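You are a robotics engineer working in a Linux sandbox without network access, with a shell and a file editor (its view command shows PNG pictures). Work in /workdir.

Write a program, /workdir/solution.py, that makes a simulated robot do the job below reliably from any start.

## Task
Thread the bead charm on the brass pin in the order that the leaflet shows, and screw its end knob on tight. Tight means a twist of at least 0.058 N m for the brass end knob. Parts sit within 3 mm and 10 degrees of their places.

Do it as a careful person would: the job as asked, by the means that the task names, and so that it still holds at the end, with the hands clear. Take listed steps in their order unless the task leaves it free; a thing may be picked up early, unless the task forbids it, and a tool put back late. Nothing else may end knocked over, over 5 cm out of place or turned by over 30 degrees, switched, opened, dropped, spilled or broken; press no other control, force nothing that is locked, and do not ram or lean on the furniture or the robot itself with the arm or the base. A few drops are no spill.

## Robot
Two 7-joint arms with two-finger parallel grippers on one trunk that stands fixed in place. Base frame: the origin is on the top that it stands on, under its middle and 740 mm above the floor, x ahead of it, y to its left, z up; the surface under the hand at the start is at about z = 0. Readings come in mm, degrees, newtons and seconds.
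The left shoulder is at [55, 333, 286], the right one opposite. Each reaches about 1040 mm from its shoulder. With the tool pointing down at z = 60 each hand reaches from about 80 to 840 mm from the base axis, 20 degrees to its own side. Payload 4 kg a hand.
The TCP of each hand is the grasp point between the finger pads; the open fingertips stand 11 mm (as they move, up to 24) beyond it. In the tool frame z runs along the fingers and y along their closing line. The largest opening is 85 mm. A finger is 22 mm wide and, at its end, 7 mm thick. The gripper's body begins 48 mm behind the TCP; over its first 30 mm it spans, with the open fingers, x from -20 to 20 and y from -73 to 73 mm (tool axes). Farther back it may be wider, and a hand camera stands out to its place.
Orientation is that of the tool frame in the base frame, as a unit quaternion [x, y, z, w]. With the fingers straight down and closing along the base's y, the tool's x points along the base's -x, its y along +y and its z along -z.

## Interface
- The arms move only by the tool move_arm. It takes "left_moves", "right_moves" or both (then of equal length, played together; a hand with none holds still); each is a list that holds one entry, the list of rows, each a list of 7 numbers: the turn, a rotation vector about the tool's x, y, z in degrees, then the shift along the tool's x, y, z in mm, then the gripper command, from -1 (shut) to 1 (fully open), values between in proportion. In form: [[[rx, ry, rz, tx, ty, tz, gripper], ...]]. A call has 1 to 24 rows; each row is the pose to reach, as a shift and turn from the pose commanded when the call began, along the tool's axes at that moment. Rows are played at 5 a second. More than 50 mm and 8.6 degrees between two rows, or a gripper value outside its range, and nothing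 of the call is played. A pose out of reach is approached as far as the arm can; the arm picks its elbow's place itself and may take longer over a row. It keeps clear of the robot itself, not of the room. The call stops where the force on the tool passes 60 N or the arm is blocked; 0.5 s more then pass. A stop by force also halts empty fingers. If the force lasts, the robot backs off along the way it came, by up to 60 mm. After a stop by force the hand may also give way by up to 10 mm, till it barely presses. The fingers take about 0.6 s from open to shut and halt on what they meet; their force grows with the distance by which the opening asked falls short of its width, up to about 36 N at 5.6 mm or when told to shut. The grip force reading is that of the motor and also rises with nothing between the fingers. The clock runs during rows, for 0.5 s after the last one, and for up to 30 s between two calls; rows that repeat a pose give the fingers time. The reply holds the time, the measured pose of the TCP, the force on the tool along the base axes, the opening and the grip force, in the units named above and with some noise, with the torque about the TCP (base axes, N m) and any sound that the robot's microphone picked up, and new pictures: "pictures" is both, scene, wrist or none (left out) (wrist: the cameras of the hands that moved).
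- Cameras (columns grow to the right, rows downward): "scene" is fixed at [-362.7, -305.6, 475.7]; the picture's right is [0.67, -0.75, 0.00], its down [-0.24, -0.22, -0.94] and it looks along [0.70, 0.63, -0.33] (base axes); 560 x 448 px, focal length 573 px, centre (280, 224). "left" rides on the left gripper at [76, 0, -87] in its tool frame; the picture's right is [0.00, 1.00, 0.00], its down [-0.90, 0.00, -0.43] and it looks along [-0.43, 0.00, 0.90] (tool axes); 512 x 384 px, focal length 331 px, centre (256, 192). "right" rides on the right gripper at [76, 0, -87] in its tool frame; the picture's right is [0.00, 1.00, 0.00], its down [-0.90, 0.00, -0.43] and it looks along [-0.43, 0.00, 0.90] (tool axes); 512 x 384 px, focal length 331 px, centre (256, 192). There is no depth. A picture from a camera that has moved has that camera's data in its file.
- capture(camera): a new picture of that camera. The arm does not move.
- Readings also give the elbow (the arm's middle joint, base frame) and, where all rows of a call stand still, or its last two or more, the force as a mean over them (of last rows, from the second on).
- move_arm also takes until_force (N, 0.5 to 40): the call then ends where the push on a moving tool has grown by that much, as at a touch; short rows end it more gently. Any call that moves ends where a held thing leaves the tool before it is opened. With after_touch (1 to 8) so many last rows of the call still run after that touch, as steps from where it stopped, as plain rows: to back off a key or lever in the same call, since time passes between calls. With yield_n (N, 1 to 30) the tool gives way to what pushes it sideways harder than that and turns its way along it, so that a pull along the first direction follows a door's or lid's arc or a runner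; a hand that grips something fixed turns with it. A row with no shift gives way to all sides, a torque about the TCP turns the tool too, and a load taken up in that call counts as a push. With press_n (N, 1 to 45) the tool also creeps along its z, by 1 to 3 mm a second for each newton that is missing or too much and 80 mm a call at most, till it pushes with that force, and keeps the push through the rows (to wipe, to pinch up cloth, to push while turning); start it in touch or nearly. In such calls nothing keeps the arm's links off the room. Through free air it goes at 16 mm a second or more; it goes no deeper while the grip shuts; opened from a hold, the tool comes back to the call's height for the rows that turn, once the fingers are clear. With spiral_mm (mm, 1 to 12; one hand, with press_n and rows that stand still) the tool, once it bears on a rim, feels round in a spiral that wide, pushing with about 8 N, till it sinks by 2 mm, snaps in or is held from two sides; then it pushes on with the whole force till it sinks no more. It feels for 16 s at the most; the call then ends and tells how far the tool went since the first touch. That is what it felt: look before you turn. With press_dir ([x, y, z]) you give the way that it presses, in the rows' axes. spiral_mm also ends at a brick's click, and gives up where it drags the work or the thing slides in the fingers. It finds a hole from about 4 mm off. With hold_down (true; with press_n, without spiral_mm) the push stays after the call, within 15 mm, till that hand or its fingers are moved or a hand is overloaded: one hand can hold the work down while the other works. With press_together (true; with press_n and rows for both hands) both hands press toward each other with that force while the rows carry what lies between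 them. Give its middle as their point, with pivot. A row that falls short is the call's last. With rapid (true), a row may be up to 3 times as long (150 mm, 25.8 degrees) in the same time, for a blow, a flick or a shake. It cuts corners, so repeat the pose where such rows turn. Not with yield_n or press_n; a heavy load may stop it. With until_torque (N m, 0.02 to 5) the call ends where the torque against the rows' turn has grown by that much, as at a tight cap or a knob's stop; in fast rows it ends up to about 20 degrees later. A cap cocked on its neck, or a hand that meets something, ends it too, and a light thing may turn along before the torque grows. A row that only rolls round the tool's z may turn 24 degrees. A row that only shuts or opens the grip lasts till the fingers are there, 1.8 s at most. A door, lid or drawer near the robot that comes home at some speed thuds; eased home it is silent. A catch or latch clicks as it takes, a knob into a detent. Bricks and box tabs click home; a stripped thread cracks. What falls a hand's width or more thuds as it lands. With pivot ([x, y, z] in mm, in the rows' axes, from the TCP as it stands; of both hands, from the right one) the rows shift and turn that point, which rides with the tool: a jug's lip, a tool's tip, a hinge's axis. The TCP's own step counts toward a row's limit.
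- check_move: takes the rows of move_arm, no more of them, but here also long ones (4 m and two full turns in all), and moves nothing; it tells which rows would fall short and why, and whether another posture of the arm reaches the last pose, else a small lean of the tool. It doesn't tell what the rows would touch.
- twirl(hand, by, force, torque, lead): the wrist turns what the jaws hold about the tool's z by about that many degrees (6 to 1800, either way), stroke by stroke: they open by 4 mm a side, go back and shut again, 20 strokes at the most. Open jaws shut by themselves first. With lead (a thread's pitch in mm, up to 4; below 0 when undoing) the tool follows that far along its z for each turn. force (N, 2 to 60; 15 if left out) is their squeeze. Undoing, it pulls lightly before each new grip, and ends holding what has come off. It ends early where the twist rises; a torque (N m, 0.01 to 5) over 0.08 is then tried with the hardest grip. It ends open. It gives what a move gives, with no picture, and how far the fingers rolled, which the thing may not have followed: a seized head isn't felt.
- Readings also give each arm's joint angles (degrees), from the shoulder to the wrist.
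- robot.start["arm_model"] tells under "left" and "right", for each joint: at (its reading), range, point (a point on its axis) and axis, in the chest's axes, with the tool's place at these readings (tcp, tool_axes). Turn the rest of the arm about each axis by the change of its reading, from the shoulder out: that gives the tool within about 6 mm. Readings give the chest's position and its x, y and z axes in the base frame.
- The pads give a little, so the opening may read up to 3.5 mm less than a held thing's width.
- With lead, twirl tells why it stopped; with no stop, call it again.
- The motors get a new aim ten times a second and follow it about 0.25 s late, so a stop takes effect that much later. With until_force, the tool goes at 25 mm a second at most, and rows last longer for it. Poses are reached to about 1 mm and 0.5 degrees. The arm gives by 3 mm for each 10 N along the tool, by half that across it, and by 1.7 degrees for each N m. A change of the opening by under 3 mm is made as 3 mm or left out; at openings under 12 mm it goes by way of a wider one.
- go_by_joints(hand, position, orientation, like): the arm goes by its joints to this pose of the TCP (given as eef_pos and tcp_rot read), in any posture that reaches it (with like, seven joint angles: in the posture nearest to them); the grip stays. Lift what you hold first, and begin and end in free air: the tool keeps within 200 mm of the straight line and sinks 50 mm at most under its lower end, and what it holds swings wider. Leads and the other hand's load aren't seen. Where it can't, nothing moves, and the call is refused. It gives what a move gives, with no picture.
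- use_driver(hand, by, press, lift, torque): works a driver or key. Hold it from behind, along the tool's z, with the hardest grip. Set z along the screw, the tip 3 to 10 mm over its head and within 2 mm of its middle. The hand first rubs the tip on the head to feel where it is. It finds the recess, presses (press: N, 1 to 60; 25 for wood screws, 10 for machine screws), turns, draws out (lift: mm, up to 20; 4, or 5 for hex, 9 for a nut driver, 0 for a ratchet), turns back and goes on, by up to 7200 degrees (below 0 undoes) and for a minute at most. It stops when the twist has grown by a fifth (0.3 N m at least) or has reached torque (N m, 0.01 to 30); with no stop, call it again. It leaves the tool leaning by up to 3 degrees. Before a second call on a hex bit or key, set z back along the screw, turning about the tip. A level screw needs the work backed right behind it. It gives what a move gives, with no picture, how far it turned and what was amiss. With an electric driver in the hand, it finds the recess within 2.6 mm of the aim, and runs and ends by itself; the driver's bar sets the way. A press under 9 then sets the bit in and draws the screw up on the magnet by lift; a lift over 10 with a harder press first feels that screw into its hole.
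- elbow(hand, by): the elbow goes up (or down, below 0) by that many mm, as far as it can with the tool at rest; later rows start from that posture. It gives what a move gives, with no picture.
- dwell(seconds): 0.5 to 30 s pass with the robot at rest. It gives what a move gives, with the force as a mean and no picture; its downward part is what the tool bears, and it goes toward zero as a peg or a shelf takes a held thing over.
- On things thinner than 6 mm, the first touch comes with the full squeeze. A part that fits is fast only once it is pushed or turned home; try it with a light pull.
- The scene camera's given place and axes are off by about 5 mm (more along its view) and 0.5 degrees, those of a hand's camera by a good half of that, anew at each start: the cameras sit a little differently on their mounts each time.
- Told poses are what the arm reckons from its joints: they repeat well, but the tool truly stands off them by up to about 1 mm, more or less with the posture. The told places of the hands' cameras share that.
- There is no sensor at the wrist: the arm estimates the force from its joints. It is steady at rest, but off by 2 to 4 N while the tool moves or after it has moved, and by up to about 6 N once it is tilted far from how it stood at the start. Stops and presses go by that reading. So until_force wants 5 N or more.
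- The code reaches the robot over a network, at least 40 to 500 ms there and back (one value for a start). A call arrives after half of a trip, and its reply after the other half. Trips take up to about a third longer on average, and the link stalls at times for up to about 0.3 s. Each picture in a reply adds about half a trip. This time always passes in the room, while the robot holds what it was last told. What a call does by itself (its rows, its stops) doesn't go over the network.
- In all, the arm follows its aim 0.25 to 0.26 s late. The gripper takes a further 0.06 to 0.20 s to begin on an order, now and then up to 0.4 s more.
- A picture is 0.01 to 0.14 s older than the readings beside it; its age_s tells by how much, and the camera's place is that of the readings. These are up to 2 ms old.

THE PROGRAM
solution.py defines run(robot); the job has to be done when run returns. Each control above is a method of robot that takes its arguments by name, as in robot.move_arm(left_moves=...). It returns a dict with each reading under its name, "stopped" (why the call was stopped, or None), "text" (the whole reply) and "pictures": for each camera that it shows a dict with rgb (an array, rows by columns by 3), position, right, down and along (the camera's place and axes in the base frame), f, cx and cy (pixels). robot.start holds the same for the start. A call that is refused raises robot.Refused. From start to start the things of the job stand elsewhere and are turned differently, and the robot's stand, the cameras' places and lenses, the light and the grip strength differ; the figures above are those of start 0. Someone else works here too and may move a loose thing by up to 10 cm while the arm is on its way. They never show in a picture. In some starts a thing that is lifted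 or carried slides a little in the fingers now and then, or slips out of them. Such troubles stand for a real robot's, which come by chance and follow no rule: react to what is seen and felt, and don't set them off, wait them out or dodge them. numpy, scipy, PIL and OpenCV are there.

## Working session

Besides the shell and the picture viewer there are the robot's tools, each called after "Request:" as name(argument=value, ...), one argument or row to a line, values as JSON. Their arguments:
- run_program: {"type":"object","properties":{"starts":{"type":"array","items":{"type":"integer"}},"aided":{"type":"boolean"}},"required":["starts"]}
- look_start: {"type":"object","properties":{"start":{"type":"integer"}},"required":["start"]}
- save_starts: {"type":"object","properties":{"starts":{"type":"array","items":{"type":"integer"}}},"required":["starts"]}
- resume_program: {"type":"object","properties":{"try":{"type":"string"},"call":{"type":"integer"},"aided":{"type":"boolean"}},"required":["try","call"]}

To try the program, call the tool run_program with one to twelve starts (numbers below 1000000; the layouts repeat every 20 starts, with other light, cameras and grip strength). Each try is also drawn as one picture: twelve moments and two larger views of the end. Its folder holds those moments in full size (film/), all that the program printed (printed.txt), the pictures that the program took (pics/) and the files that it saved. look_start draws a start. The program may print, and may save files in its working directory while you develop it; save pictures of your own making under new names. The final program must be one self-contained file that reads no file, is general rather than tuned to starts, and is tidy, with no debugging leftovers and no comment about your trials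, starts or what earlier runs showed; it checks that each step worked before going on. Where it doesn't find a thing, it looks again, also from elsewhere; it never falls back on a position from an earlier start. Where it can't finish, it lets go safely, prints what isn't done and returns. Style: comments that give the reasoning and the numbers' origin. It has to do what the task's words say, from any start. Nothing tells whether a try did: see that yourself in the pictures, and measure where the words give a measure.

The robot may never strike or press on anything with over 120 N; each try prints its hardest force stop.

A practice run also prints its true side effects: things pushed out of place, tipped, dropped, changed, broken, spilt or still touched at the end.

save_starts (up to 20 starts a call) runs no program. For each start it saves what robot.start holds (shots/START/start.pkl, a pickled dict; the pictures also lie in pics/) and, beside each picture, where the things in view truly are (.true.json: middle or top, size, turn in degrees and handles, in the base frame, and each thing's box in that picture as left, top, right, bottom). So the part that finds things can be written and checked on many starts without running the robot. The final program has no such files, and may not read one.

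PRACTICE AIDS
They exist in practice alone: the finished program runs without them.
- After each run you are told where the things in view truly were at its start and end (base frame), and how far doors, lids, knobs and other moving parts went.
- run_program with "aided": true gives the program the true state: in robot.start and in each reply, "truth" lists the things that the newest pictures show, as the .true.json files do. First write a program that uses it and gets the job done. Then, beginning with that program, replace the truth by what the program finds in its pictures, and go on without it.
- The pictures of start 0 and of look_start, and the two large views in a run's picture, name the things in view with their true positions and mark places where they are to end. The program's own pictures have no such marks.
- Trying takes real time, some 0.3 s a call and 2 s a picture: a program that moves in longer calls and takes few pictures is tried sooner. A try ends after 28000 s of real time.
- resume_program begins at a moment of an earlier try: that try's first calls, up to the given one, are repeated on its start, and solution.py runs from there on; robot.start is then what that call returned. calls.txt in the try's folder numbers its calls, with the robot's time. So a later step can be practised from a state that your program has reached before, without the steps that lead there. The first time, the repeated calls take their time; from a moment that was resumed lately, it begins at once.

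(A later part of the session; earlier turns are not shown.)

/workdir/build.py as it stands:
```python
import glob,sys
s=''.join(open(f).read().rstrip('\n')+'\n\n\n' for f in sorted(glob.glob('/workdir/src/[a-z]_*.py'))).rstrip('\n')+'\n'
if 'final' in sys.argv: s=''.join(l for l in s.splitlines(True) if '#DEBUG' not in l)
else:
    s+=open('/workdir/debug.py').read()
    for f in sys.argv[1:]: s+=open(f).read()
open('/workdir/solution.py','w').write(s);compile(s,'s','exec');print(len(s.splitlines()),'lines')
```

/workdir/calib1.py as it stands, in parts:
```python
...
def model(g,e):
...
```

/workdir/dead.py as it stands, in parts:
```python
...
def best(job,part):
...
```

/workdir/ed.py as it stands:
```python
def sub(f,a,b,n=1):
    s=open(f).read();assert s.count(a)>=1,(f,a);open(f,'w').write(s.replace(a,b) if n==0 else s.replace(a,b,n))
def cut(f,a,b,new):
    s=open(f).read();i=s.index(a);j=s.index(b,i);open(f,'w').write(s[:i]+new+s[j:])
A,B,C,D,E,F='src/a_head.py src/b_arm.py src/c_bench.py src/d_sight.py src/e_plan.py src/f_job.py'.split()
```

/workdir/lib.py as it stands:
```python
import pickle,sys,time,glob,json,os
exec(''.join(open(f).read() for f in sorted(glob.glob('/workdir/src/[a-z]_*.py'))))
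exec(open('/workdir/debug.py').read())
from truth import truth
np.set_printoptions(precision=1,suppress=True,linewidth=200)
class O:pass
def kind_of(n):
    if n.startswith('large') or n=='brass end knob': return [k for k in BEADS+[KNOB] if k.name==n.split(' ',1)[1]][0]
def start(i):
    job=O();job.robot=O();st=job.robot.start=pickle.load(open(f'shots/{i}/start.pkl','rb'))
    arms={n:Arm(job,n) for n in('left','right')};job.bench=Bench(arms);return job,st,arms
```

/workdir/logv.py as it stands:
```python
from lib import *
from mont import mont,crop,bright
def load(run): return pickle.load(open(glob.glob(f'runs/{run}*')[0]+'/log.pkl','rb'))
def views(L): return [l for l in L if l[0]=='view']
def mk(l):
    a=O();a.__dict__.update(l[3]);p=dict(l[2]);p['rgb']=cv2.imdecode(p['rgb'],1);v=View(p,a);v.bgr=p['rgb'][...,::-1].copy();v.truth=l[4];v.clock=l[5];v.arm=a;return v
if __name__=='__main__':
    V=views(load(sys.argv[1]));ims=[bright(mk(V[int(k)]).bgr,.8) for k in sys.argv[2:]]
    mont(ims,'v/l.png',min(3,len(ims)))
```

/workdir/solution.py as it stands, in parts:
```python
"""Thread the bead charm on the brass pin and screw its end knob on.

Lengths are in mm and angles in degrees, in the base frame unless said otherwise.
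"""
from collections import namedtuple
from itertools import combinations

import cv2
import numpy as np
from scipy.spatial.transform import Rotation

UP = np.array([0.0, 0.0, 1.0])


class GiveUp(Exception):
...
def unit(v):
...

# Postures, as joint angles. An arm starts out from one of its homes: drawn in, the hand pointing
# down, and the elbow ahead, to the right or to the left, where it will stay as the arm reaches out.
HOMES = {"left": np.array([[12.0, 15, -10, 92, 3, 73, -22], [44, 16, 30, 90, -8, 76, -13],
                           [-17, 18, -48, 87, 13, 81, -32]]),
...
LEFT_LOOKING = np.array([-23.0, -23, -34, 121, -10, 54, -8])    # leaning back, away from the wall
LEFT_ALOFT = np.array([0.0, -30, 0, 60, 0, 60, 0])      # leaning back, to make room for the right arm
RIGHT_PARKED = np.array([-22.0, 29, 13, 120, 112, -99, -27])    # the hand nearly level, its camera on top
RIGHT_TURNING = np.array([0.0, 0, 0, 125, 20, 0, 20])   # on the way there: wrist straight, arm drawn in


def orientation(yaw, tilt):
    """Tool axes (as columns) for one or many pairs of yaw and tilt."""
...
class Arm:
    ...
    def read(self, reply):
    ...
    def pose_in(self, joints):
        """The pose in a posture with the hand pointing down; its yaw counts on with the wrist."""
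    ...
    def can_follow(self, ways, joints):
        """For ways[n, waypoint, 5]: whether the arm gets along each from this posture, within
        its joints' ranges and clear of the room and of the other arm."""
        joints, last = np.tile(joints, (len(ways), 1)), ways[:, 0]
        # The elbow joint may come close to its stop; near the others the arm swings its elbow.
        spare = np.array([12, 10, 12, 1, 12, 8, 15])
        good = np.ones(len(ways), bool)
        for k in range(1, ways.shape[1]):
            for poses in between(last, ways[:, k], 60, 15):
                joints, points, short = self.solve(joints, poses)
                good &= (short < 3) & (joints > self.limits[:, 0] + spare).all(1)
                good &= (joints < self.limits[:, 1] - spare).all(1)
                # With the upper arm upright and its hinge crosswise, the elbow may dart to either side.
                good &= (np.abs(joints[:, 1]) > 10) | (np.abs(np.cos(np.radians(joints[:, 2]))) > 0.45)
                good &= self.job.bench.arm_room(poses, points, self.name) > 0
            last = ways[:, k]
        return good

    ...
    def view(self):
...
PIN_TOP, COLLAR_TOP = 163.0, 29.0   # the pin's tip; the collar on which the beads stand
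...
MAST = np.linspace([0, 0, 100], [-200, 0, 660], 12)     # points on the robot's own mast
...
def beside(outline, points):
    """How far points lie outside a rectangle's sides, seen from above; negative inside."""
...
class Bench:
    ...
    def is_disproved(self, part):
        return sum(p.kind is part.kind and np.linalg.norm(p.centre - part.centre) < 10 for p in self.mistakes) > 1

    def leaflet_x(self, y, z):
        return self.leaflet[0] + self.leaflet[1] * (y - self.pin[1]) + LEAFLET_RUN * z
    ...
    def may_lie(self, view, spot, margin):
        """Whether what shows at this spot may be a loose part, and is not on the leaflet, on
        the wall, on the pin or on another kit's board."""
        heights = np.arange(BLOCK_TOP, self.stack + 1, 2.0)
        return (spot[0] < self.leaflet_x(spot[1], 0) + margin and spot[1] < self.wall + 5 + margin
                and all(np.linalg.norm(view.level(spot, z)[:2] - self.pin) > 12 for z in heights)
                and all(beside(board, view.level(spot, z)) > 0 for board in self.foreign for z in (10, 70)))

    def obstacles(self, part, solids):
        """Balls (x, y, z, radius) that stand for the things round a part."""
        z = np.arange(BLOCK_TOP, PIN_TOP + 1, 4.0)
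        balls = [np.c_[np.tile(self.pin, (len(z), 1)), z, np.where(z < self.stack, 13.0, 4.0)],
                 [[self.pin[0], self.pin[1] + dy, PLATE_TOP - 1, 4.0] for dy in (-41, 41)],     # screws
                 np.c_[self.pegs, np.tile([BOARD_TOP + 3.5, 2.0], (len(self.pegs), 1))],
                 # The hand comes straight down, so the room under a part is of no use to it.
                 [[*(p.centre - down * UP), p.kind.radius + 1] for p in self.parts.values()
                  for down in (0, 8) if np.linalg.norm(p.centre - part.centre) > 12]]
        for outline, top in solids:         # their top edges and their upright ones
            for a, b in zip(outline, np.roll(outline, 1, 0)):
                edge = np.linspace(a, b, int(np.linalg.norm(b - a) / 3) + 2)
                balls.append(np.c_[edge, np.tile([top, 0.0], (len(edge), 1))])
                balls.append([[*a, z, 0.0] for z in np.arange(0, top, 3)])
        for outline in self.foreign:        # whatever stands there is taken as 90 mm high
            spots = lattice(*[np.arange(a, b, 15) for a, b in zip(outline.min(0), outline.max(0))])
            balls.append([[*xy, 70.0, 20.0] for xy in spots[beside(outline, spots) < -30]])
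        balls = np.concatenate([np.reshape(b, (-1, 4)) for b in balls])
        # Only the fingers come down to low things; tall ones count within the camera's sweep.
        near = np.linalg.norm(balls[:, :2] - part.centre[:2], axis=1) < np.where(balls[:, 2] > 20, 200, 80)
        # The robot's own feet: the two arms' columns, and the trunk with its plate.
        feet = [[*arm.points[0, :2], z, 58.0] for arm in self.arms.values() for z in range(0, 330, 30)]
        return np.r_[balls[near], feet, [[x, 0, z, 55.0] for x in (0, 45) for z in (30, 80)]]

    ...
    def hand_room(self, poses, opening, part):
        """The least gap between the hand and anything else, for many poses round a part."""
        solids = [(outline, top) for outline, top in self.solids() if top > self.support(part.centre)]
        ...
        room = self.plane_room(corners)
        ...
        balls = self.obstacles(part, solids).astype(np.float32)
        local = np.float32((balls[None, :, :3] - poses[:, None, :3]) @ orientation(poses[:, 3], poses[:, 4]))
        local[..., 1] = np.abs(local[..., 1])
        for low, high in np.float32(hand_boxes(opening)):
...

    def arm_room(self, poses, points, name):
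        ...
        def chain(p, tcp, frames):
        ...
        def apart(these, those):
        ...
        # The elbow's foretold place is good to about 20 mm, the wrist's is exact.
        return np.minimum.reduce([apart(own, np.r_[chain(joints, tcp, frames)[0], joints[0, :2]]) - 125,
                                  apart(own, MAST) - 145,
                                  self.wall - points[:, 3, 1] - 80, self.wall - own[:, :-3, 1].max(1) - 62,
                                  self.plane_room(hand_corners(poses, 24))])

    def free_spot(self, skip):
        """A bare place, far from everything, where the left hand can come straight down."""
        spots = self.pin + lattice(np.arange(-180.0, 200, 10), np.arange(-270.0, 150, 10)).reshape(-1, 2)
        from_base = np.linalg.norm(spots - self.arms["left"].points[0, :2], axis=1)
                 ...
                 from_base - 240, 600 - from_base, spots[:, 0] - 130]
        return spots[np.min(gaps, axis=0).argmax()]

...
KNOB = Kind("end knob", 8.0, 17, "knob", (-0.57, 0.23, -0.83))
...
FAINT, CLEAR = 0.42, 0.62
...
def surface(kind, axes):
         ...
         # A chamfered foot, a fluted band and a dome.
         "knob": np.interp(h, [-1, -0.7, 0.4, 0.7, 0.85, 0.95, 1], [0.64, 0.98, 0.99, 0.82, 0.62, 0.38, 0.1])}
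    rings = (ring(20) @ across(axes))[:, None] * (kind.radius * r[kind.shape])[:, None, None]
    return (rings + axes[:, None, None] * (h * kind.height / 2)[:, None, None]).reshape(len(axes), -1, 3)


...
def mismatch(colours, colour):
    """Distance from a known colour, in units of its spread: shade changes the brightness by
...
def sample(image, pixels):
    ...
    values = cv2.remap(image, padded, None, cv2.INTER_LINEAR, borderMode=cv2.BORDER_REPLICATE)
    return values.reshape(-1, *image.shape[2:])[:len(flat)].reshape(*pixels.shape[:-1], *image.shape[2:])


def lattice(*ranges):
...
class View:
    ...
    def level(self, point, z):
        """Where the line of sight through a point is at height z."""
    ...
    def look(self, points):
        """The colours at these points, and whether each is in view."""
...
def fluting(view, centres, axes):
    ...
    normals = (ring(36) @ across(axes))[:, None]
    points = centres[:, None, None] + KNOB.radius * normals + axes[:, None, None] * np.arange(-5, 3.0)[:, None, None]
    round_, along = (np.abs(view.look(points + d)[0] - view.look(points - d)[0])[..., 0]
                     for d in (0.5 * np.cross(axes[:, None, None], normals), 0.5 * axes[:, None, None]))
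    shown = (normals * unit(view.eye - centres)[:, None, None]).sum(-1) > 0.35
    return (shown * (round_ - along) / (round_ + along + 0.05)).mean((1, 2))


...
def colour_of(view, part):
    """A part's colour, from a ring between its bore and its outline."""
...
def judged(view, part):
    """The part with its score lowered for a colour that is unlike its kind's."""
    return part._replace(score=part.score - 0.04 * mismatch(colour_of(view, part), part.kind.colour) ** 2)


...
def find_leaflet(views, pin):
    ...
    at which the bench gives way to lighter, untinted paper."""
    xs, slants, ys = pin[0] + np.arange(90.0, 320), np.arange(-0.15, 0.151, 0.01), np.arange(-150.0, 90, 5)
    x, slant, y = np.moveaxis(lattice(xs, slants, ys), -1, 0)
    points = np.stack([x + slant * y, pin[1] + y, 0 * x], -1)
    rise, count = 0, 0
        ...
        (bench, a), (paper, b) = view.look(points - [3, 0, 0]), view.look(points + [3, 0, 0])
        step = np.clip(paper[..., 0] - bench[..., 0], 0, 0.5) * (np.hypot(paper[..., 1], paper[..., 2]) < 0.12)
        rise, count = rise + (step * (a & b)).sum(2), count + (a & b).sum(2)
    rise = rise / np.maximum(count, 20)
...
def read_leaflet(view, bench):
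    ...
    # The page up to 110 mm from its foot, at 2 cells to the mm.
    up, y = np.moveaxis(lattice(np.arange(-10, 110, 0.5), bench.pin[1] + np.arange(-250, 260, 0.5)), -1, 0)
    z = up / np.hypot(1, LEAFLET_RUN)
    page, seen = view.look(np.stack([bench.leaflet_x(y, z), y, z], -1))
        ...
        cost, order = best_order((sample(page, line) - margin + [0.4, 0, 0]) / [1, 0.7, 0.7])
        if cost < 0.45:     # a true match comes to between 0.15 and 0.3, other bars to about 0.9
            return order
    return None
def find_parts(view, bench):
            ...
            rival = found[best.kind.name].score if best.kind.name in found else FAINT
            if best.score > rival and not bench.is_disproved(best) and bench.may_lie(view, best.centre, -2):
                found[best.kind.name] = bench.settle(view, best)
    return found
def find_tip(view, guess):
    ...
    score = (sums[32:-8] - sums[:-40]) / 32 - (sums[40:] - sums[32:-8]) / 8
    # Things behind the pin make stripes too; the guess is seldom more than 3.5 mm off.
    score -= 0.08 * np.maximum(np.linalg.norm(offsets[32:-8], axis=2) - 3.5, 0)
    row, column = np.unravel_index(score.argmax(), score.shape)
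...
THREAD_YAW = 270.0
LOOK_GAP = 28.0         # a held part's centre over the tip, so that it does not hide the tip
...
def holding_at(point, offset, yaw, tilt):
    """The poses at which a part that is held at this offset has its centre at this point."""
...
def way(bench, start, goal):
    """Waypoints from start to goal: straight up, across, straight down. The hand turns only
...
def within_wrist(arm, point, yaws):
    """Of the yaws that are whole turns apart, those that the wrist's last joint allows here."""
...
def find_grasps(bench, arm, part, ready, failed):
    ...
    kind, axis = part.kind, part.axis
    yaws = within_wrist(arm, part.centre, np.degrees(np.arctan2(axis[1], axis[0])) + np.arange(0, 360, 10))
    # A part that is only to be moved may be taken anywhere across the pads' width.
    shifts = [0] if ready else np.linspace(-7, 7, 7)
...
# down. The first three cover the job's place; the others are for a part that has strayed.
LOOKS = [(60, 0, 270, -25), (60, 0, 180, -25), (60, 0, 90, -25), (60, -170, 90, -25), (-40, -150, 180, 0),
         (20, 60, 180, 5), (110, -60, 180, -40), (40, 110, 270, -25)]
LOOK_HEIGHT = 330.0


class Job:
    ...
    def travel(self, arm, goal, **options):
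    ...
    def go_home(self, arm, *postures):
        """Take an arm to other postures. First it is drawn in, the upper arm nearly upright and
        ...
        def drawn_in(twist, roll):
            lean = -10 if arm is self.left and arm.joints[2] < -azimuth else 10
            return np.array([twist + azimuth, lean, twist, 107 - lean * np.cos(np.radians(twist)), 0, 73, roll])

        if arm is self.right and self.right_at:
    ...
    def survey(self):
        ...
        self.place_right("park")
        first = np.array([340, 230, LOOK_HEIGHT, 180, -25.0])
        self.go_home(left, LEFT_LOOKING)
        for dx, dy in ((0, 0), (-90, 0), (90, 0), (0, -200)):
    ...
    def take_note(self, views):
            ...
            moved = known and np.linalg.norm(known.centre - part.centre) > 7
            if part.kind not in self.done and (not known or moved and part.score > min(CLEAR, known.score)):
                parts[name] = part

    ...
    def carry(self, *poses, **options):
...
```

```bash
cd /workdir && cat -n src/f_job.py | sed -n 271,520p; cat debug.py
```

```text
   271	            raise Retry("the fingers met something on the way down")
   272	        arm.move(pose, opening=0, wait=3)
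   273	        del bench.parts[kind.name]
   274	        self.held = arm, seen, grasp._replace(pose=pose)
   275	        self.check_hold()
   276	        self.carry(pose + [0, 0, HOVER, 0, 0], step=20)
   277	        failed.pop()
   278	
   279	    def has_hold(self):
   280	        """The pads give, so the opening reads up to 3.5 mm under the width of what they hold."""
   281	        arm, part, _ = self.held
   282	        return 2 * part.kind.radius - 4.5 < arm.width < max(2 * part.kind.radius, part.kind.height) + 3.5
   283	
   284	    def check_hold(self):
   285	        if not self.has_hold():
   286	            raise Retry(f"it is not in the fingers, which are {self.held[0].width} mm apart")
   287	
   288	    def carry(self, *poses, **options):
   289	        self.held[0].go(*poses, **options)
   290	        self.check_hold()
   291	
   292	    def set_down(self):
   293	        """Put the held part on a free spot and return True, or else put it back where it was."""
   294	        arm, part, grasp = self.held
   295	        if arm is self.left:
   296	            self.place_right("park")
   297	        free = choose_release(self.bench, arm, part, grasp)
   298	        pose = grasp.pose + [0, 0, 1, 0, 0] if free is None else free
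   299	        note("release", pose)  #DEBUG
   300	        self.carry(*way(self.bench, arm.pose, pose + [0, 0, 20, 0, 0])[1:])
   301	        arm.move(pose, step=4, until_force=7)
   302	        centre = arm.tcp + arm.frame @ grasp.offset
   303	        arm.move(arm.pose, opening=grasp.opening + 4, wait=3)
   304	        self.held = None
   305	        arm.go(arm.pose + [0, 0, HOVER, 0, 0], step=20)
   306	        centre[2] = self.bench.support(centre) + part.kind.height / 2
   307	        self.bench.parts[part.kind.name] = Part(part.kind, centre, UP, CLEAR)
   308	        return free is not None
   309	
   310	    # ------------------------------------------------------------------------- at the pin
   311	
   312	    def aim(self):
   313	        """Hold the part just over the pin and see both with both cameras. Returns the pose
   314	        that puts its underside on the tip; the cameras' own errors drop out of that."""
   315	        left, (_, part, grasp) = self.left, self.held
   316	        over = holding_at(self.tip + LOOK_GAP * UP, grasp.offset, THREAD_YAW, grasp.upright)
   317	        for rise in (0, 5, 10, 3):
   318	            self.carry(over + [0, 0, rise, 0, 0])
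   319	            self.place_right("watch")
   320	            own, side = left.view(), self.right.view()
   321	            tips = [find_tip(view, self.tip) for view in (own, side)]
   322	            if any(tip is None for tip in tips):
   323	                continue
   324	            # Along the closing line (x) the cameras differ, but always by the same amount. Where
   325	            # they depart from that, one of them has taken something else for the tip.
   326	            usual, skew = np.median(self.skews), tips[1][0] - tips[0][0]
   327	            self.skews.append(skew)
   328	            # From the side a shaded part's flanks merge with the pads, so that view gives its height only.
   329	            guess = left.tcp + left.frame @ grasp.offset
   330	            near = fit(own, part.kind, guess, UP, (3, 7))
   331	            far = fit(side, part.kind, np.array([near.centre[0] + skew, *guess[1:]]), UP, (0, 7))
   332	            centre, tip = meet(own, near.centre, side, far.centre), meet(own, tips[0], side, tips[1])
   333	            note("aim", guess, [near, far], tips)  #DEBUG
   334	            note("met", centre, tip, skew, usual, left.frame.T @ (centre - left.tcp), grasp.offset)  #DEBUG
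   335	            if abs(skew - usual) < 1.5 and abs(tip[2] - PIN_TOP) < 5 and min(near.score, far.score) > 0.3:
   336	                self.tip = tip
   337	                offset = left.frame.T @ (centre - left.tcp)
   338	                self.held = left, part, grasp._replace(offset=offset)
   339	                if part.kind is KNOB and abs(offset[0]) > 3.5:
   340	                    raise Retry("it has slid off the wrist's axis")
   341	                shift = tip + part.kind.height / 2 * UP - centre
   342	                return np.array([*(left.tcp + shift), THREAD_YAW, grasp.upright])
   343	        raise Retry("it cannot be lined up with the pin")
   344	
   345	    def feed(self, depth, enough):
   346	        """Lower the held part over the pin's tip by depth, or till it meets something. If that
   347	        is short of enough it sits on the tip: lift it and aim again."""
   348	        left, (_, part, grasp) = self.left, self.held
   349	        over = holding_at(self.tip + LOOK_GAP * UP, grasp.offset, THREAD_YAW, grasp.upright)
   350	        self.carry(*way(self.bench, left.pose, over)[1:])
   351	        for _ in range(3):
   352	            touch = self.aim()
   353	            # The arm lands within about 1 mm; a second try at the same pose halves that.
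   354	            for _ in range(3):
   355	                self.carry(touch + [0, 0, 4, 0, 0], step=10)
   356	                if np.linalg.norm(left.tcp[:2] - touch[:2]) < 0.4:
   357	                    break
   358	            left.move(touch - [0, 0, depth, 0, 0], step=2, until_force=6)
   359	            note("fed", touch, left.pose, touch[2] - left.tcp[2])  #DEBUG
   360	            self.check_hold()
   361	            if touch[2] - left.tcp[2] >= enough:
   362	                return touch
   363	        self.carry(touch + [0, 0, 20, 0, 0])
   364	        raise Retry("it does not go over the pin's tip")
   365	
   366	    def thread(self):
   367	        """Put the held bead over the pin, take it as far down as the hand can, and let go."""
   368	        left, kind = self.left, self.held[1].kind
   369	        try:
   370	            touch = self.feed(12, 7)
   371	        except Retry:
   372	            # A bead that has left the fingers over the pin may well have gone down it.
   373	            if self.has_hold() or np.linalg.norm(left.tcp[:2] - self.tip[:2]) > 30:
   374	                raise
   375	        else:
   376	            low = max(PIN_TOP - PIN_IN_HAND, self.bench.stack + kind.height / 2 + 3)
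   377	            left.move(touch - [0, 0, PIN_TOP + kind.height / 2 - low, 0, 0], step=5, until_force=7)
   378	        self.let_go()
   379	
   380	    def set_knob(self):
   381	        """Set the held knob on the pin, whose tip goes about 2.7 mm in before the threads meet."""
   382	        self.feed(6, 1.9)
   383	        self.seat, self.turned, self.knob_hold = self.left.tcp, 0.0, self.held
   384	
   385	    def stroke(self, by, torque):
   386	        """Turn the knob by one stroke; returns what stopped that, if anything. Each stroke starts
   387	        from the same yaw: left to itself, the wrist would run into its stop and swing the elbow."""
   388	        left = self.left
   389	        if not self.held:
   390	            lead = PITCH * np.clip(self.turned / 360, 0, 6.5)
   391	            left.go(np.array([*(self.seat - lead * UP), THREAD_YAW + min(by, 0), 0]), opening=26)
   392	        self.held = None
   393	        reply = self.call("twirl", hand="left", by=by, force=30, torque=torque, lead=PITCH * np.sign(by))
   394	        left.yaw -= reply["fingers rolled"]
   395	        self.turned += reply["fingers rolled"]
   396	        stop = reply["stopped"] or ""
   397	        if "nothing" in stop:
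   398	            self.seat = None
   399	            raise Retry("it has left the pin")
   400	        return stop
   401	
   402	    def tighten(self):
   403	        """Turn the knob down till two strokes have ended on the twist. One that binds early sits
   404	        askew, and one that never binds has missed the thread: both are taken off again."""
   405	        stops, torque = 0, SNUG
   406	        while stops < 2 and self.turned < 10 * 360:
   407	            binds = "twist" in self.stroke(STROKE, torque)
   408	            # A stroke that runs on at the higher twist proves nothing: the pads may be slipping.
   409	            stops = stops + binds if binds or torque == TIGHT else 0
   410	            torque = TIGHT if binds and self.turned > FEWEST_TURNS * 360 else SNUG
   411	        if stops == 2 and self.turned > FEWEST_TURNS * 360:
   412	            return self.let_go()
   413	        for _ in range(int(self.turned / STROKE) + 3):
   414	            if "come off" in self.stroke(-STROKE, 0.15):
   415	                self.held, self.seat, self.left.grip = self.knob_hold, None, -1.0
   416	                break
   417	        raise Retry("it does not run down the thread as it should")
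   418	
   419	    def let_go(self):
   420	        """Open the left hand and take it straight up."""
   421	        self.left.move(self.left.pose, opening=36, wait=3)
   422	        self.held = None
   423	        self.left.go(raised(self.left.pose))
   424	
   425	    def is_on_pin(self, kind):
   426	        """Whether the side view shows this part in its place on the pin."""
   427	        self.place_right("watch")
   428	        view = self.right.view()
   429	        z = CHARM_TOP - KNOB.height / 2 if kind is KNOB else self.bench.stack + kind.height / 2
   430	        place = np.array([*self.tip[:2], z + self.tip[2] - PIN_TOP])
   431	        seen = judged(view, fit(view, kind, place, UP, 2.5))
   432	        note("on pin", place, [seen], colour_of(view, seen), mismatch(colour_of(view, seen), kind.colour))  #DEBUG
   433	        return seen.score > 0.35      # the bare pin scores about 0
   434	
   435	    # ------------------------------------------------------------------------- the whole
   436	
   437	    def recover(self):
   438	        """After a failed attempt: hands empty and up, so that the next one starts clean."""
   439	        if self.held and self.has_hold():
   440	            self.held[0].go(raised(self.held[0].pose))
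   441	            self.set_down()
   442	        self.held = None
   443	        for arm in (self.left, self.right):
   444	            if arm.tcp[2] < TRAVEL - 5 and not (arm is self.right and self.right_at):
   445	                arm.move(arm.pose, opening=max(arm.width, 30), wait=2)
   446	                arm.go(raised(arm.pose))
   447	
   448	    def put_on(self, kind, failed):
   449	        """One attempt at a part; False if it has only been moved to where it can be taken better."""
   450	        if self.seat is None:
   451	            self.pick(kind, failed)
   452	            grasp = self.held[2]
   453	            if not grasp.ready:
   454	                if not self.set_down():
   455	                    failed += [grasp.pose] * 2
   456	                self.left_to_work()
   457	                return False
   458	        if kind is KNOB:
   459	            if self.seat is None:
   460	                self.set_knob()
   461	            self.tighten()
   462	        else:
   463	            self.thread()
   464	        return True
   465	
   466	    def mount(self, kind):
   467	        """Get one part onto the pin, in as many attempts as is reasonable."""
   468	        failed = []
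   469	        for attempt in range(15):
   470	            try:
   471	                self.recover()
   472	                if self.put_on(kind, failed) and self.is_on_pin(kind):
   473	                    return
   474	            except Retry as trouble:
   475	                print(f"{kind.name}: {trouble}")
   476	                note("RETRY", kind.name, trouble)  #DEBUG
   477	                if attempt % 3 == 2:        # the map may be out of date
   478	                    self.bench.parts.pop(kind.name, None)
   479	        raise GiveUp(f"the {kind.name} could not be put on")
   480	
   481	    def work(self):
   482	        self.calibrate()
   483	        for _ in range(3):
   484	            try:
   485	                self.survey()
   486	                break
   487	            except Retry as trouble:
   488	                print(f"survey: {trouble}")
   489	        else:
   490	            raise GiveUp("the job's place could not be made out")
   491	        print("The leaflet shows:", ", ".join(kind.name for kind in self.order))
   492	        for kind in self.order:
   493	            self.mount(kind)
   494	            self.done.append(kind)
   495	            self.bench.stack += kind.height
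   496	            note("done", kind.name)  #DEBUG
   497	        print("The charm is threaded and its knob is tight.")
   498	
   499	
   500	def run(robot):
   501	    job = Job(robot)
   502	    try:
   503	        job.work()
   504	    except GiveUp as trouble:
   505	        undone = [kind.name for kind in job.order if kind not in job.done] if job.order else ["everything"]
   506	        print(f"Stopped: {trouble}. Not done: {', '.join(undone)}.")
   507	    try:
   508	        job.recover()
   509	        job.left_to_work()
   510	        job.go_home(job.left, HOMES["left"][0])
   511	    except Retry as trouble:
   512	        print(f"The hands could not be cleared: {trouble}.")
   513	


import pickle as _pickle, time as _time
np.set_printoptions(precision=2, suppress=True, linewidth=250)
_LOG = []; _LAST = {}
def _fmt(a):
    if isinstance(a, Part): return f"<{a.kind.name.split()[0]} {np.round(a.centre,1)} {'' if a.axis[2]==1 else np.round(a.axis,2)} s={a.score:.2f}>"
    if isinstance(a, Grasp): return f"<{np.round(a.pose,1)} off {np.round(a.offset,1)} up {a.upright:.0f} room {a.room:.1f} {a.ready}>"
    if isinstance(a, (float, np.floating)): return f"{a:.2f}"
    if isinstance(a, np.ndarray): return str(np.round(a, 2))
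    if isinstance(a, (list, tuple, type({}.values()))): return '[' + ' '.join(_fmt(x) for x in a) + ']'
    return str(a)
_OUT = open('notes.txt', 'w') if 'lib' not in __name__ else None
def _say(*a):
    print(f"[{_LAST.get('clock',0):.0f}]", *a, file=_OUT, flush=True)
def note(*a):
    _say(*map(_fmt, a))
    for x in a:
        if isinstance(x, list) and x and isinstance(x[0], Part): _LAST['kind'] = x[0].kind.name
    if a[0] in ('close', 'met', 'on pin') and 'truth' in _LAST and 'kind' in _LAST:
        _say('      truth', [(t['centre'], t.get('tilt')) for t in _LAST['truth'] if t['name'].endswith(_LAST['kind'])])
    _LOG.append(('note', a[0], ' '.join(map(_fmt, a))))
def trace(job, name, arguments, reply):
    for k in ('clock', 'truth'):
        if k in reply: _LAST[k] = reply[k]
    _LAST['n'] = _LAST.get('n', 0) + 1
    odd = [l for l in reply['text'].split('\n') if l.startswith(('heard', 'stopped', 'the ', 'sound', 'fingers rolled')) or 'short' in l]
    if odd: _say(f"#{_LAST['n']} {name}:", ' | '.join(o[:110] for o in odd), reply.get('left_eef_pos'), reply.get('left_width'))
    if any('leant' in o or 'heard' in o for o in odd): print(f"#{_LAST['n']} [{_LAST['clock']}]", name, odd)
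    if 'left_elbow' in reply:
        _LOG.append(('call', name, arguments, {k: v for k, v in reply.items() if k not in ('pictures', 'truth')}, {a.name: (a.joints, a.tcp, a.frame) for a in (job.left, job.right)}))
        if job.bench.wall and job.bench.wall - reply['left_elbow'][1] < 70: _say('ELBOW near wall', job.bench.wall - reply['left_elbow'][1], reply['left_joint angles'])
    if name == 'go_by_joints' and abs(arguments['like'][1]) > 6 and np.abs(np.subtract(arguments['like'], reply[arguments['hand'] + '_joint angles'])).max() > 5:
        _say('SWING off', np.round(arguments['like']), reply[arguments['hand'] + '_joint angles'])
    if name == 'capture':
        arm = job.bench.arms[arguments['camera']]; p = dict(reply['pictures'][arm.name]); p['rgb'] = cv2.imencode('.png', p['rgb'])[1]
        _LOG.append(('view', arm.name, p, dict(tcp=arm.tcp, frame=arm.frame, width=arm.width, camera_shift=arm.camera_shift, camera_turn=arm.camera_turn, joints=arm.joints), reply.get('truth'), _LAST.get('clock')))
        _say(f"#{_LAST['n']} view {sum(l[0] == 'view' for l in _LOG) - 1} {arm.name}")
def dump():
    _pickle.dump(_LOG, open('log.pkl', 'wb')); _say('cpu', _time.process_time())
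_run = run
def run(robot):
    try: _run(robot)
    finally: dump()
```

```bash
cd /workdir && cp -r src src_bak_1400 && cat > tidy1.py <<'EOF'
from ed import *
# ---- head
sub(A,'''"""Thread the bead charm on the brass pin and screw its end knob on.

Lengths are in mm and angles in degrees, in the base frame unless said otherwise.
"""''','''"""Thread the bead charm on the brass pin and screw its end knob on.

The left hand's camera maps the bench from above (pin, boards, wall, loose parts) and reads the
beads' order off the leaflet. Then, part by part:

1. A grasp is chosen that leaves the hand room, and checked in a close look from just over it.
   A part that cannot go on the pin as it lies is first set down upright on a free spot.
2. The left hand holds the part over the pin. Its own camera and the right hand's, from the side,
   both see the part and the tip, so lining them up does not rest on where the cameras are told to be.
3. The part is lowered by feel. A bead is let go well down the pin; the knob is turned till it binds.
4. The side camera confirms that the part is in its place. If not, it is looked for and taken again.

Lengths are in mm and angles in degrees, in the base frame unless said otherwise.
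"""''')
# ---- arm
sub(B,'''# Postures, as joint angles. An arm starts out from one of its homes: drawn in, the hand pointing
# down, and the elbow ahead, to the right or to the left, where it will stay as the arm reaches out.
''','''# Postures, as joint angles worked out on the arm's model. An arm starts out from one of its homes:
# drawn in, the hand pointing down, and the elbow ahead, to the right or to the left, where it
# will stay as the arm reaches out.
''')
sub(B,'''LEFT_ALOFT = np.array([0.0, -30, 0, 60, 0, 60, 0])      # leaning back, to make room for the right arm
RIGHT_PARKED = np.array([-22.0, 29, 13, 120, 112, -99, -27])    # the hand nearly level, its camera on top
RIGHT_TURNING = np.array([0.0, 0, 0, 125, 20, 0, 20])   # on the way there: wrist straight, arm drawn in
''','''LEFT_ALOFT = np.array([0.0, -30, 0, 60, 0, 60, 0])              # up, out of the right arm's way
RIGHT_PARKED = np.array([-22.0, 29, 13, 120, 112, -99, -27])    # the hand level, its camera on top
RIGHT_TURNING = np.array([0.0, 0, 0, 125, 20, 0, 20])           # on the way there: the wrist straight
''')
sub(B,'''                # With the upper arm upright and its hinge crosswise, the elbow may dart to either side.
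''','''                # With the upper arm upright and its hinge crosswise, the elbow may dart either way.
''')
# ---- bench
s=open(C).read().lstrip('\n');open(C,'w').write(s)
sub(C,'''        return sum(p.kind is part.kind and np.linalg.norm(p.centre - part.centre) < 10 for p in self.mistakes) > 1
''','''        return sum(p.kind is part.kind and np.linalg.norm(p.centre - part.centre) < 10
                   for p in self.mistakes) > 1
''')
sub(C,'''        return (spot[0] < self.leaflet_x(spot[1], 0) + margin and spot[1] < self.wall + 5 + margin
                and all(np.linalg.norm(view.level(spot, z)[:2] - self.pin) > 12 for z in heights)
                and all(beside(board, view.level(spot, z)) > 0 for board in self.foreign for z in (10, 70)))
''','''        return (spot[0] < self.leaflet_x(spot[1], 0) + margin and spot[1] < self.wall + 5 + margin
                and all(np.linalg.norm(view.level(spot, z)[:2] - self.pin) > 12 for z in heights)
                and all(beside(board, view.level(spot, z)) > 0
                        for board in self.foreign for z in (10, 70)))
''')
sub(C,'''        near = np.linalg.norm(balls[:, :2] - part.centre[:2], axis=1) < np.where(balls[:, 2] > 20, 200, 80)
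''','''        distance = np.linalg.norm(balls[:, :2] - part.centre[:2], axis=1)
        near = distance < np.where(balls[:, 2] > 20, 200, 80)
''')
sub(C,'''        local = np.float32((balls[None, :, :3] - poses[:, None, :3]) @ orientation(poses[:, 3], poses[:, 4]))
''','''        frames = orientation(poses[:, 3], poses[:, 4])
        local = np.float32((balls[None, :, :3] - poses[:, None, :3]) @ frames)
''')
sub(C,'''        return np.minimum.reduce([apart(own, np.r_[chain(joints, tcp, frames)[0], joints[0, :2]]) - 125,
                                  apart(own, MAST) - 145,
                                  self.wall - points[:, 3, 1] - 80, self.wall - own[:, :-3, 1].max(1) - 62,
''','''        return np.minimum.reduce([apart(own, np.r_[chain(joints, tcp, frames)[0], joints[0, :2]]) - 125,
                                  apart(own, MAST) - 145,
                                  self.wall - points[:, 3, 1] - 80,
                                  self.wall - own[:, :-3, 1].max(1) - 62,
''')
cut(C,'''        spots = self.pin + lattice(np.arange(-180.0''','''        return spots[np.min''','''        offsets = lattice(np.arange(-180.0, 200, 10), np.arange(-270.0, 150, 10)).reshape(-1, 2)
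        spots = self.pin + offsets
        from_base = np.linalg.norm(spots - self.arms["left"].points[0, :2], axis=1)
        gaps = [beside(board, spots) for board in self.boards]
        gaps += [np.linalg.norm(spots - p.centre[:2], axis=1) - 12
                 for name, p in self.parts.items() if name != skip]
        gaps += [np.linalg.norm(offsets, axis=1) - 70, self.leaflet_x(spots[:, 1], 0) - 25 - spots[:, 0],
                 from_base - 240, 600 - from_base, spots[:, 0] - 130]
''')
# ---- sight
sub(D,'''         "knob": np.interp(h, [-1, -0.7, 0.4, 0.7, 0.85, 0.95, 1], [0.64, 0.98, 0.99, 0.82, 0.62, 0.38, 0.1])}
''','''         "knob": np.interp(h, [-1, -0.7, 0.4, 0.7, 0.85, 0.95, 1],
                           [0.64, 0.98, 0.99, 0.82, 0.62, 0.38, 0.1])}
''')
sub(D,'''    return (rings + axes[:, None, None] * (h * kind.height / 2)[:, None, None]).reshape(len(axes), -1, 3)
''','''    middles = axes[:, None, None] * (h * kind.height / 2)[:, None, None]
    return (middles + rings).reshape(len(axes), -1, 3)
''')
sub(D,'''    return values.reshape(-1, *image.shape[2:])[:len(flat)].reshape(*pixels.shape[:-1], *image.shape[2:])
''','''    channels = image.shape[2:]
    return values.reshape(-1, *channels)[:len(flat)].reshape(*pixels.shape[:-1], *channels)
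''')
sub(D,'''    points = centres[:, None, None] + KNOB.radius * normals + axes[:, None, None] * np.arange(-5, 3.0)[:, None, None]
    round_, along = (np.abs(view.look(points + d)[0] - view.look(points - d)[0])[..., 0]
                     for d in (0.5 * np.cross(axes[:, None, None], normals), 0.5 * axes[:, None, None]))
    shown = (normals * unit(view.eye - centres)[:, None, None]).sum(-1) > 0.35
    return (shown * (round_ - along) / (round_ + along + 0.05)).mean((1, 2))
''','''    centres, axes = centres[:, None, None], axes[:, None, None]
    points = centres + KNOB.radius * normals + axes * np.arange(-5, 3.0)[:, None, None]
    around, along = (np.abs(view.look(points + d)[0] - view.look(points - d)[0])[..., 0]
                     for d in (0.5 * np.cross(axes, normals), 0.5 * axes))
    shown = (normals * unit(view.eye - centres)).sum(-1) > 0.35
    return (shown * (around - along) / (around + along + 0.05)).mean((1, 2))
''')
sub(D,'''    return part._replace(score=part.score - 0.04 * mismatch(colour_of(view, part), part.kind.colour) ** 2)
''','''    unlike = mismatch(colour_of(view, part), part.kind.colour)
    return part._replace(score=part.score - 0.04 * unlike ** 2)
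''')
sub(D,'''    xs, slants, ys = pin[0] + np.arange(90.0, 320), np.arange(-0.15, 0.151, 0.01), np.arange(-150.0, 90, 5)
    x, slant, y = np.moveaxis(lattice(xs, slants, ys), -1, 0)
''','''    xs, slants = pin[0] + np.arange(90.0, 320), np.arange(-0.15, 0.151, 0.01)
    x, slant, y = np.moveaxis(lattice(xs, slants, np.arange(-150.0, 90, 5)), -1, 0)
''')
sub(D,'''        step = np.clip(paper[..., 0] - bench[..., 0], 0, 0.5) * (np.hypot(paper[..., 1], paper[..., 2]) < 0.12)
''','''        untinted = np.hypot(paper[..., 1], paper[..., 2]) < 0.12
        step = np.clip(paper[..., 0] - bench[..., 0], 0, 0.5) * untinted
''')
sub(D,'''    up, y = np.moveaxis(lattice(np.arange(-10, 110, 0.5), bench.pin[1] + np.arange(-250, 260, 0.5)), -1, 0)
''','''    cells = lattice(np.arange(-10, 110, 0.5), bench.pin[1] + np.arange(-250, 260, 0.5))
    up, y = np.moveaxis(cells, -1, 0)
''')
sub(D,'''        if cost < 0.45:     # a true match comes to between 0.15 and 0.3, other bars to about 0.9
''','''        if cost < 0.45:     # half the contrast between two kinds of bead; else it is not the charm
''')
sub(D,'''            if best.score > rival and not bench.is_disproved(best) and bench.may_lie(view, best.centre, -2):
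''','''            believable = not bench.is_disproved(best) and bench.may_lie(view, best.centre, -2)
            if best.score > rival and believable:
''')
sub(D,'''    # Things behind the pin make stripes too; the guess is seldom more than 3.5 mm off.
''','''    # Things behind the pin make stripes too. The errors of map and camera add up to about
    # 3.5 mm, so a stripe that ends farther than that from the guess has to be clearer.
''')
# ---- plan
sub(E,'''    yaws = within_wrist(arm, part.centre, np.degrees(np.arctan2(axis[1], axis[0])) + np.arange(0, 360, 10))
''','''    bearing = np.degrees(np.arctan2(axis[1], axis[0]))
    yaws = within_wrist(arm, part.centre, bearing + np.arange(0, 360, 10))
''')
# ---- job
sub(F,'''LOOKS = [(60, 0, 270, -25), (60, 0, 180, -25), (60, 0, 90, -25), (60, -170, 90, -25), (-40, -150, 180, 0),
         (20, 60, 180, 5), (110, -60, 180, -40), (40, 110, 270, -25)]
''','''LOOKS = [(60, 0, 270, -25), (60, 0, 180, -25), (60, 0, 90, -25),
         (60, -170, 90, -25), (-40, -150, 180, 0), (20, 60, 180, 5), (110, -60, 180, -40),
         (40, 110, 270, -25)]
''')
sub(F,'''            return np.array([twist + azimuth, lean, twist, 107 - lean * np.cos(np.radians(twist)), 0, 73, roll])
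''','''            elbow = 107 - lean * np.cos(np.radians(twist))      # with the wrist's 73, straight down
            return np.array([twist + azimuth, lean, twist, elbow, 0, 73, roll])
''')
sub(F,'''        left = self.left
        if self.bench.leaflet and not left.can_follow(way(self.bench, left.pose, pose)[None], left.joints)[0]:
            if not left.can_follow(way(self.bench, left.pose_in(LEFT_LOOKING), pose)[None], LEFT_LOOKING)[0]:
                return None
            self.go_home(left, LEFT_LOOKING)
        self.travel(self.left, pose, opening=85)
        return self.left.view()
''','''        left = self.left

        def gets_there(start, joints):
            return left.can_follow(way(self.bench, start, pose)[None], joints)[0]

        if self.bench.leaflet and not gets_there(left.pose, left.joints):
            if not gets_there(left.pose_in(LEFT_LOOKING), LEFT_LOOKING):
                return None
            self.go_home(left, LEFT_LOOKING)
        self.travel(left, pose, opening=85)
        return left.view()
''')
sub(F,'''        first = np.array([340, 230, LOOK_HEIGHT, 180, -25.0])
''','''        # The holder is sought ahead of the left shoulder, then nearer, farther and more to the right.
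        first = np.array([340, 230, LOOK_HEIGHT, 180, -25.0])
''')
sub(F,'''            if part.kind not in self.done and (not known or moved and part.score > min(CLEAR, known.score)):
''','''            overrules = not known or moved and part.score > min(CLEAR, known.score)
            if overrules and part.kind not in self.done:
''')
sub(F,'''            # From the side a shaded part's flanks merge with the pads, so that view gives its height only.
''','''            # From the side a shaded part's flanks merge with the pads: that view gives its height only.
''')
sub(F,'''            if abs(skew - usual) < 1.5 and abs(tip[2] - PIN_TOP) < 5 and min(near.score, far.score) > 0.3:
''','''            tip_seen = abs(skew - usual) < 1.5 and abs(tip[2] - PIN_TOP) < 5
            if tip_seen and min(near.score, far.score) > 0.3:
''')
sub(F,'''        undone = [kind.name for kind in job.order if kind not in job.done] if job.order else ["everything"]
        print(f"Stopped: {trouble}. Not done: {', '.join(undone)}.")
''','''        undone = [kind.name for kind in job.order or [] if kind not in job.done]
        print(f"Stopped: {trouble}. Not done: {', '.join(undone) or 'everything'}.")
''')
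EOF
python3 tidy1.py && python3 build.py final && awk 'length>105{print FILENAME":"FNR": "length": "$0}' solution.py
python3 - <<'EOF'
import ast,re,itertools
s=open('/workdir/solution.py').read()
t=ast.parse(s)
names=set()
for n in ast.walk(t):
    if isinstance(n,(ast.FunctionDef,ast.ClassDef)): names.add(n.name)
    if isinstance(n,ast.Name) and isinstance(n.ctx,ast.Store): names.add(n.id)
    if isinstance(n,ast.Attribute) and isinstance(n.ctx,ast.Store): names.add(n.attr)
loads={n.id for n in ast.walk(t) if isinstance(n,ast.Name) and isinstance(n.ctx,ast.Load)}|{n.attr for n in ast.walk(t) if isinstance(n,ast.Attribute) and isinstance(n.ctx,ast.Load)}
print('unused',names-loads)
# per function unused locals/args
for f in ast.walk(t):
    if isinstance(f,ast.FunctionDef):
        st={n.id for n in ast.walk(f) if isinstance(n,ast.Name) and isinstance(n.ctx,ast.Store)}|{a.arg for a in f.args.args}
        ld={n.id for n in ast.walk(f) if isinstance(n,ast.Name) and isinstance(n.ctx,ast.Load)}
        u=st-ld-{'_','self'}
        if u: print(f.name,u)
print(re.findall(r'\n\n\n\n+',s))
import numpy as np
ns={}
exec(s,ns)
B=ns['BEADS']
d=[float(ns['contrast'](np.float32(a.colour),np.float32(b.colour))) for a,b in itertools.combinations(B,2)]
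print('bead contrast: min %.2f median %.2f mean %.2f'%(min(d),np.median(d),np.mean(d)), np.round(sorted(d)[:8],2))
EOF
```

```text
1505 lines
unused {'_', '__init__', 'run'}
feed {'part'}
['\n\n\n\n']
bead contrast: min 0.57 median 1.50 mean 1.70 [0.57 0.74 1.01 1.03 1.05 1.07 1.2  1.23]
```

```bash
cd /workdir && python3 - <<'EOF'
from ed import *
sub(D,"# half the contrast between two kinds of bead; else it is not the charm","# less than any two kinds of bead differ by; else this is not the charm")
sub(F,'''        left, (_, part, grasp) = self.left, self.held
        over = holding_at(self.tip + LOOK_GAP * UP, grasp.offset, THREAD_YAW, grasp.upright)
        self.carry(*way(''','''        left, grasp = self.left, self.held[2]
        over = holding_at(self.tip + LOOK_GAP * UP, grasp.offset, THREAD_YAW, grasp.upright)
        self.carry(*way(''')
for f in (A,B,C,D,E,F):
    s=open(f).read().strip('\n')+'\n'; open(f,'w').write(s)
EOF
python3 build.py final && grep -n -B3 -A1 '^# -----' solution.py | head -70; grep -n -i -E 'debug|note\(|trial|start[0-9 ]|run [0-9]' solution.py; python3 -c "
import re;s=open('solution.py').read();print(re.findall(r'\n\n\n\n+',s))"; python3 lf.py 0 2>&1 | tail -5
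```

```text
1504 lines
34-    return v / np.linalg.norm(v, axis=-1, keepdims=True)
35-
36-
37:# ----------------------------------------------------------------------------- arms
38-# A hand's pose is (x, y, z, yaw, tilt), with the closing line always level. At yaw 0
--
208-        return View(reply["pictures"][self.name], self)
209-
210-
211:# ----------------------------------------------------------------------------- what is in the way
212-
--
404-        return spots[np.min(gaps, axis=0).argmax()]
405-
406-
407:# ----------------------------------------------------------------------------- the parts
408-# A colour is (log brightness, log red/green, log blue/green), each against the grey bench in
--
473-    return np.linalg.norm((a - b) * np.float32([1, 1.5, 1.5]), axis=-1)
474-
475-
476:# ----------------------------------------------------------------------------- pictures
477-
--
673-    return standing if best.axis[2] > 0.97 or best.score < standing.score + 0.02 else best
674-
675-
676:# ----------------------------------------------------------------------------- the bench from above
677-
--
843-    return points[row + 32, column] - up * 1.3 * abs(sight[2])
844-
845-
846:# ----------------------------------------------------------------------------- choosing a grasp
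847-
--
993-    return None if k is None else poses[k]
994-
995-
996:# ----------------------------------------------------------------------------- the job
997-
876:    """Waypoints from start to goal: straight up, across, straight down. The hand turns only
1138:        self.take_note(views)
1158:    def take_note(self, views):
1177:        self.take_note(views)
1182:            self.take_note([view] if view else [])
1197:            self.take_note([view])
1199:        self.take_note([view])
1207:        """The arm, the home that it has to start from if any, and the grasp. Best is one by the
1225:                start = (arm.pose, arm.joints) if home is None else (arm.pose_in(home), home)
[]
 [-0.73  1.15 -0.02  0.03  0.05  0.03 -0.77  1.1  -0.09]
 [-0.84  0.28 -0.2   0.03  0.02  0.02 -0.78  0.29 -0.22]
 [-0.62 -0.67 -0.76  0.02  0.04  0.03 -0.53 -0.57 -0.6 ]
 [-0.25  0.32 -1.04  0.02  0.01  0.06 -0.27  0.25 -1.15]
 [-1.12  0.07 -0.06  0.04  0.04  0.06 -1.29  0.03  0.02]]
```

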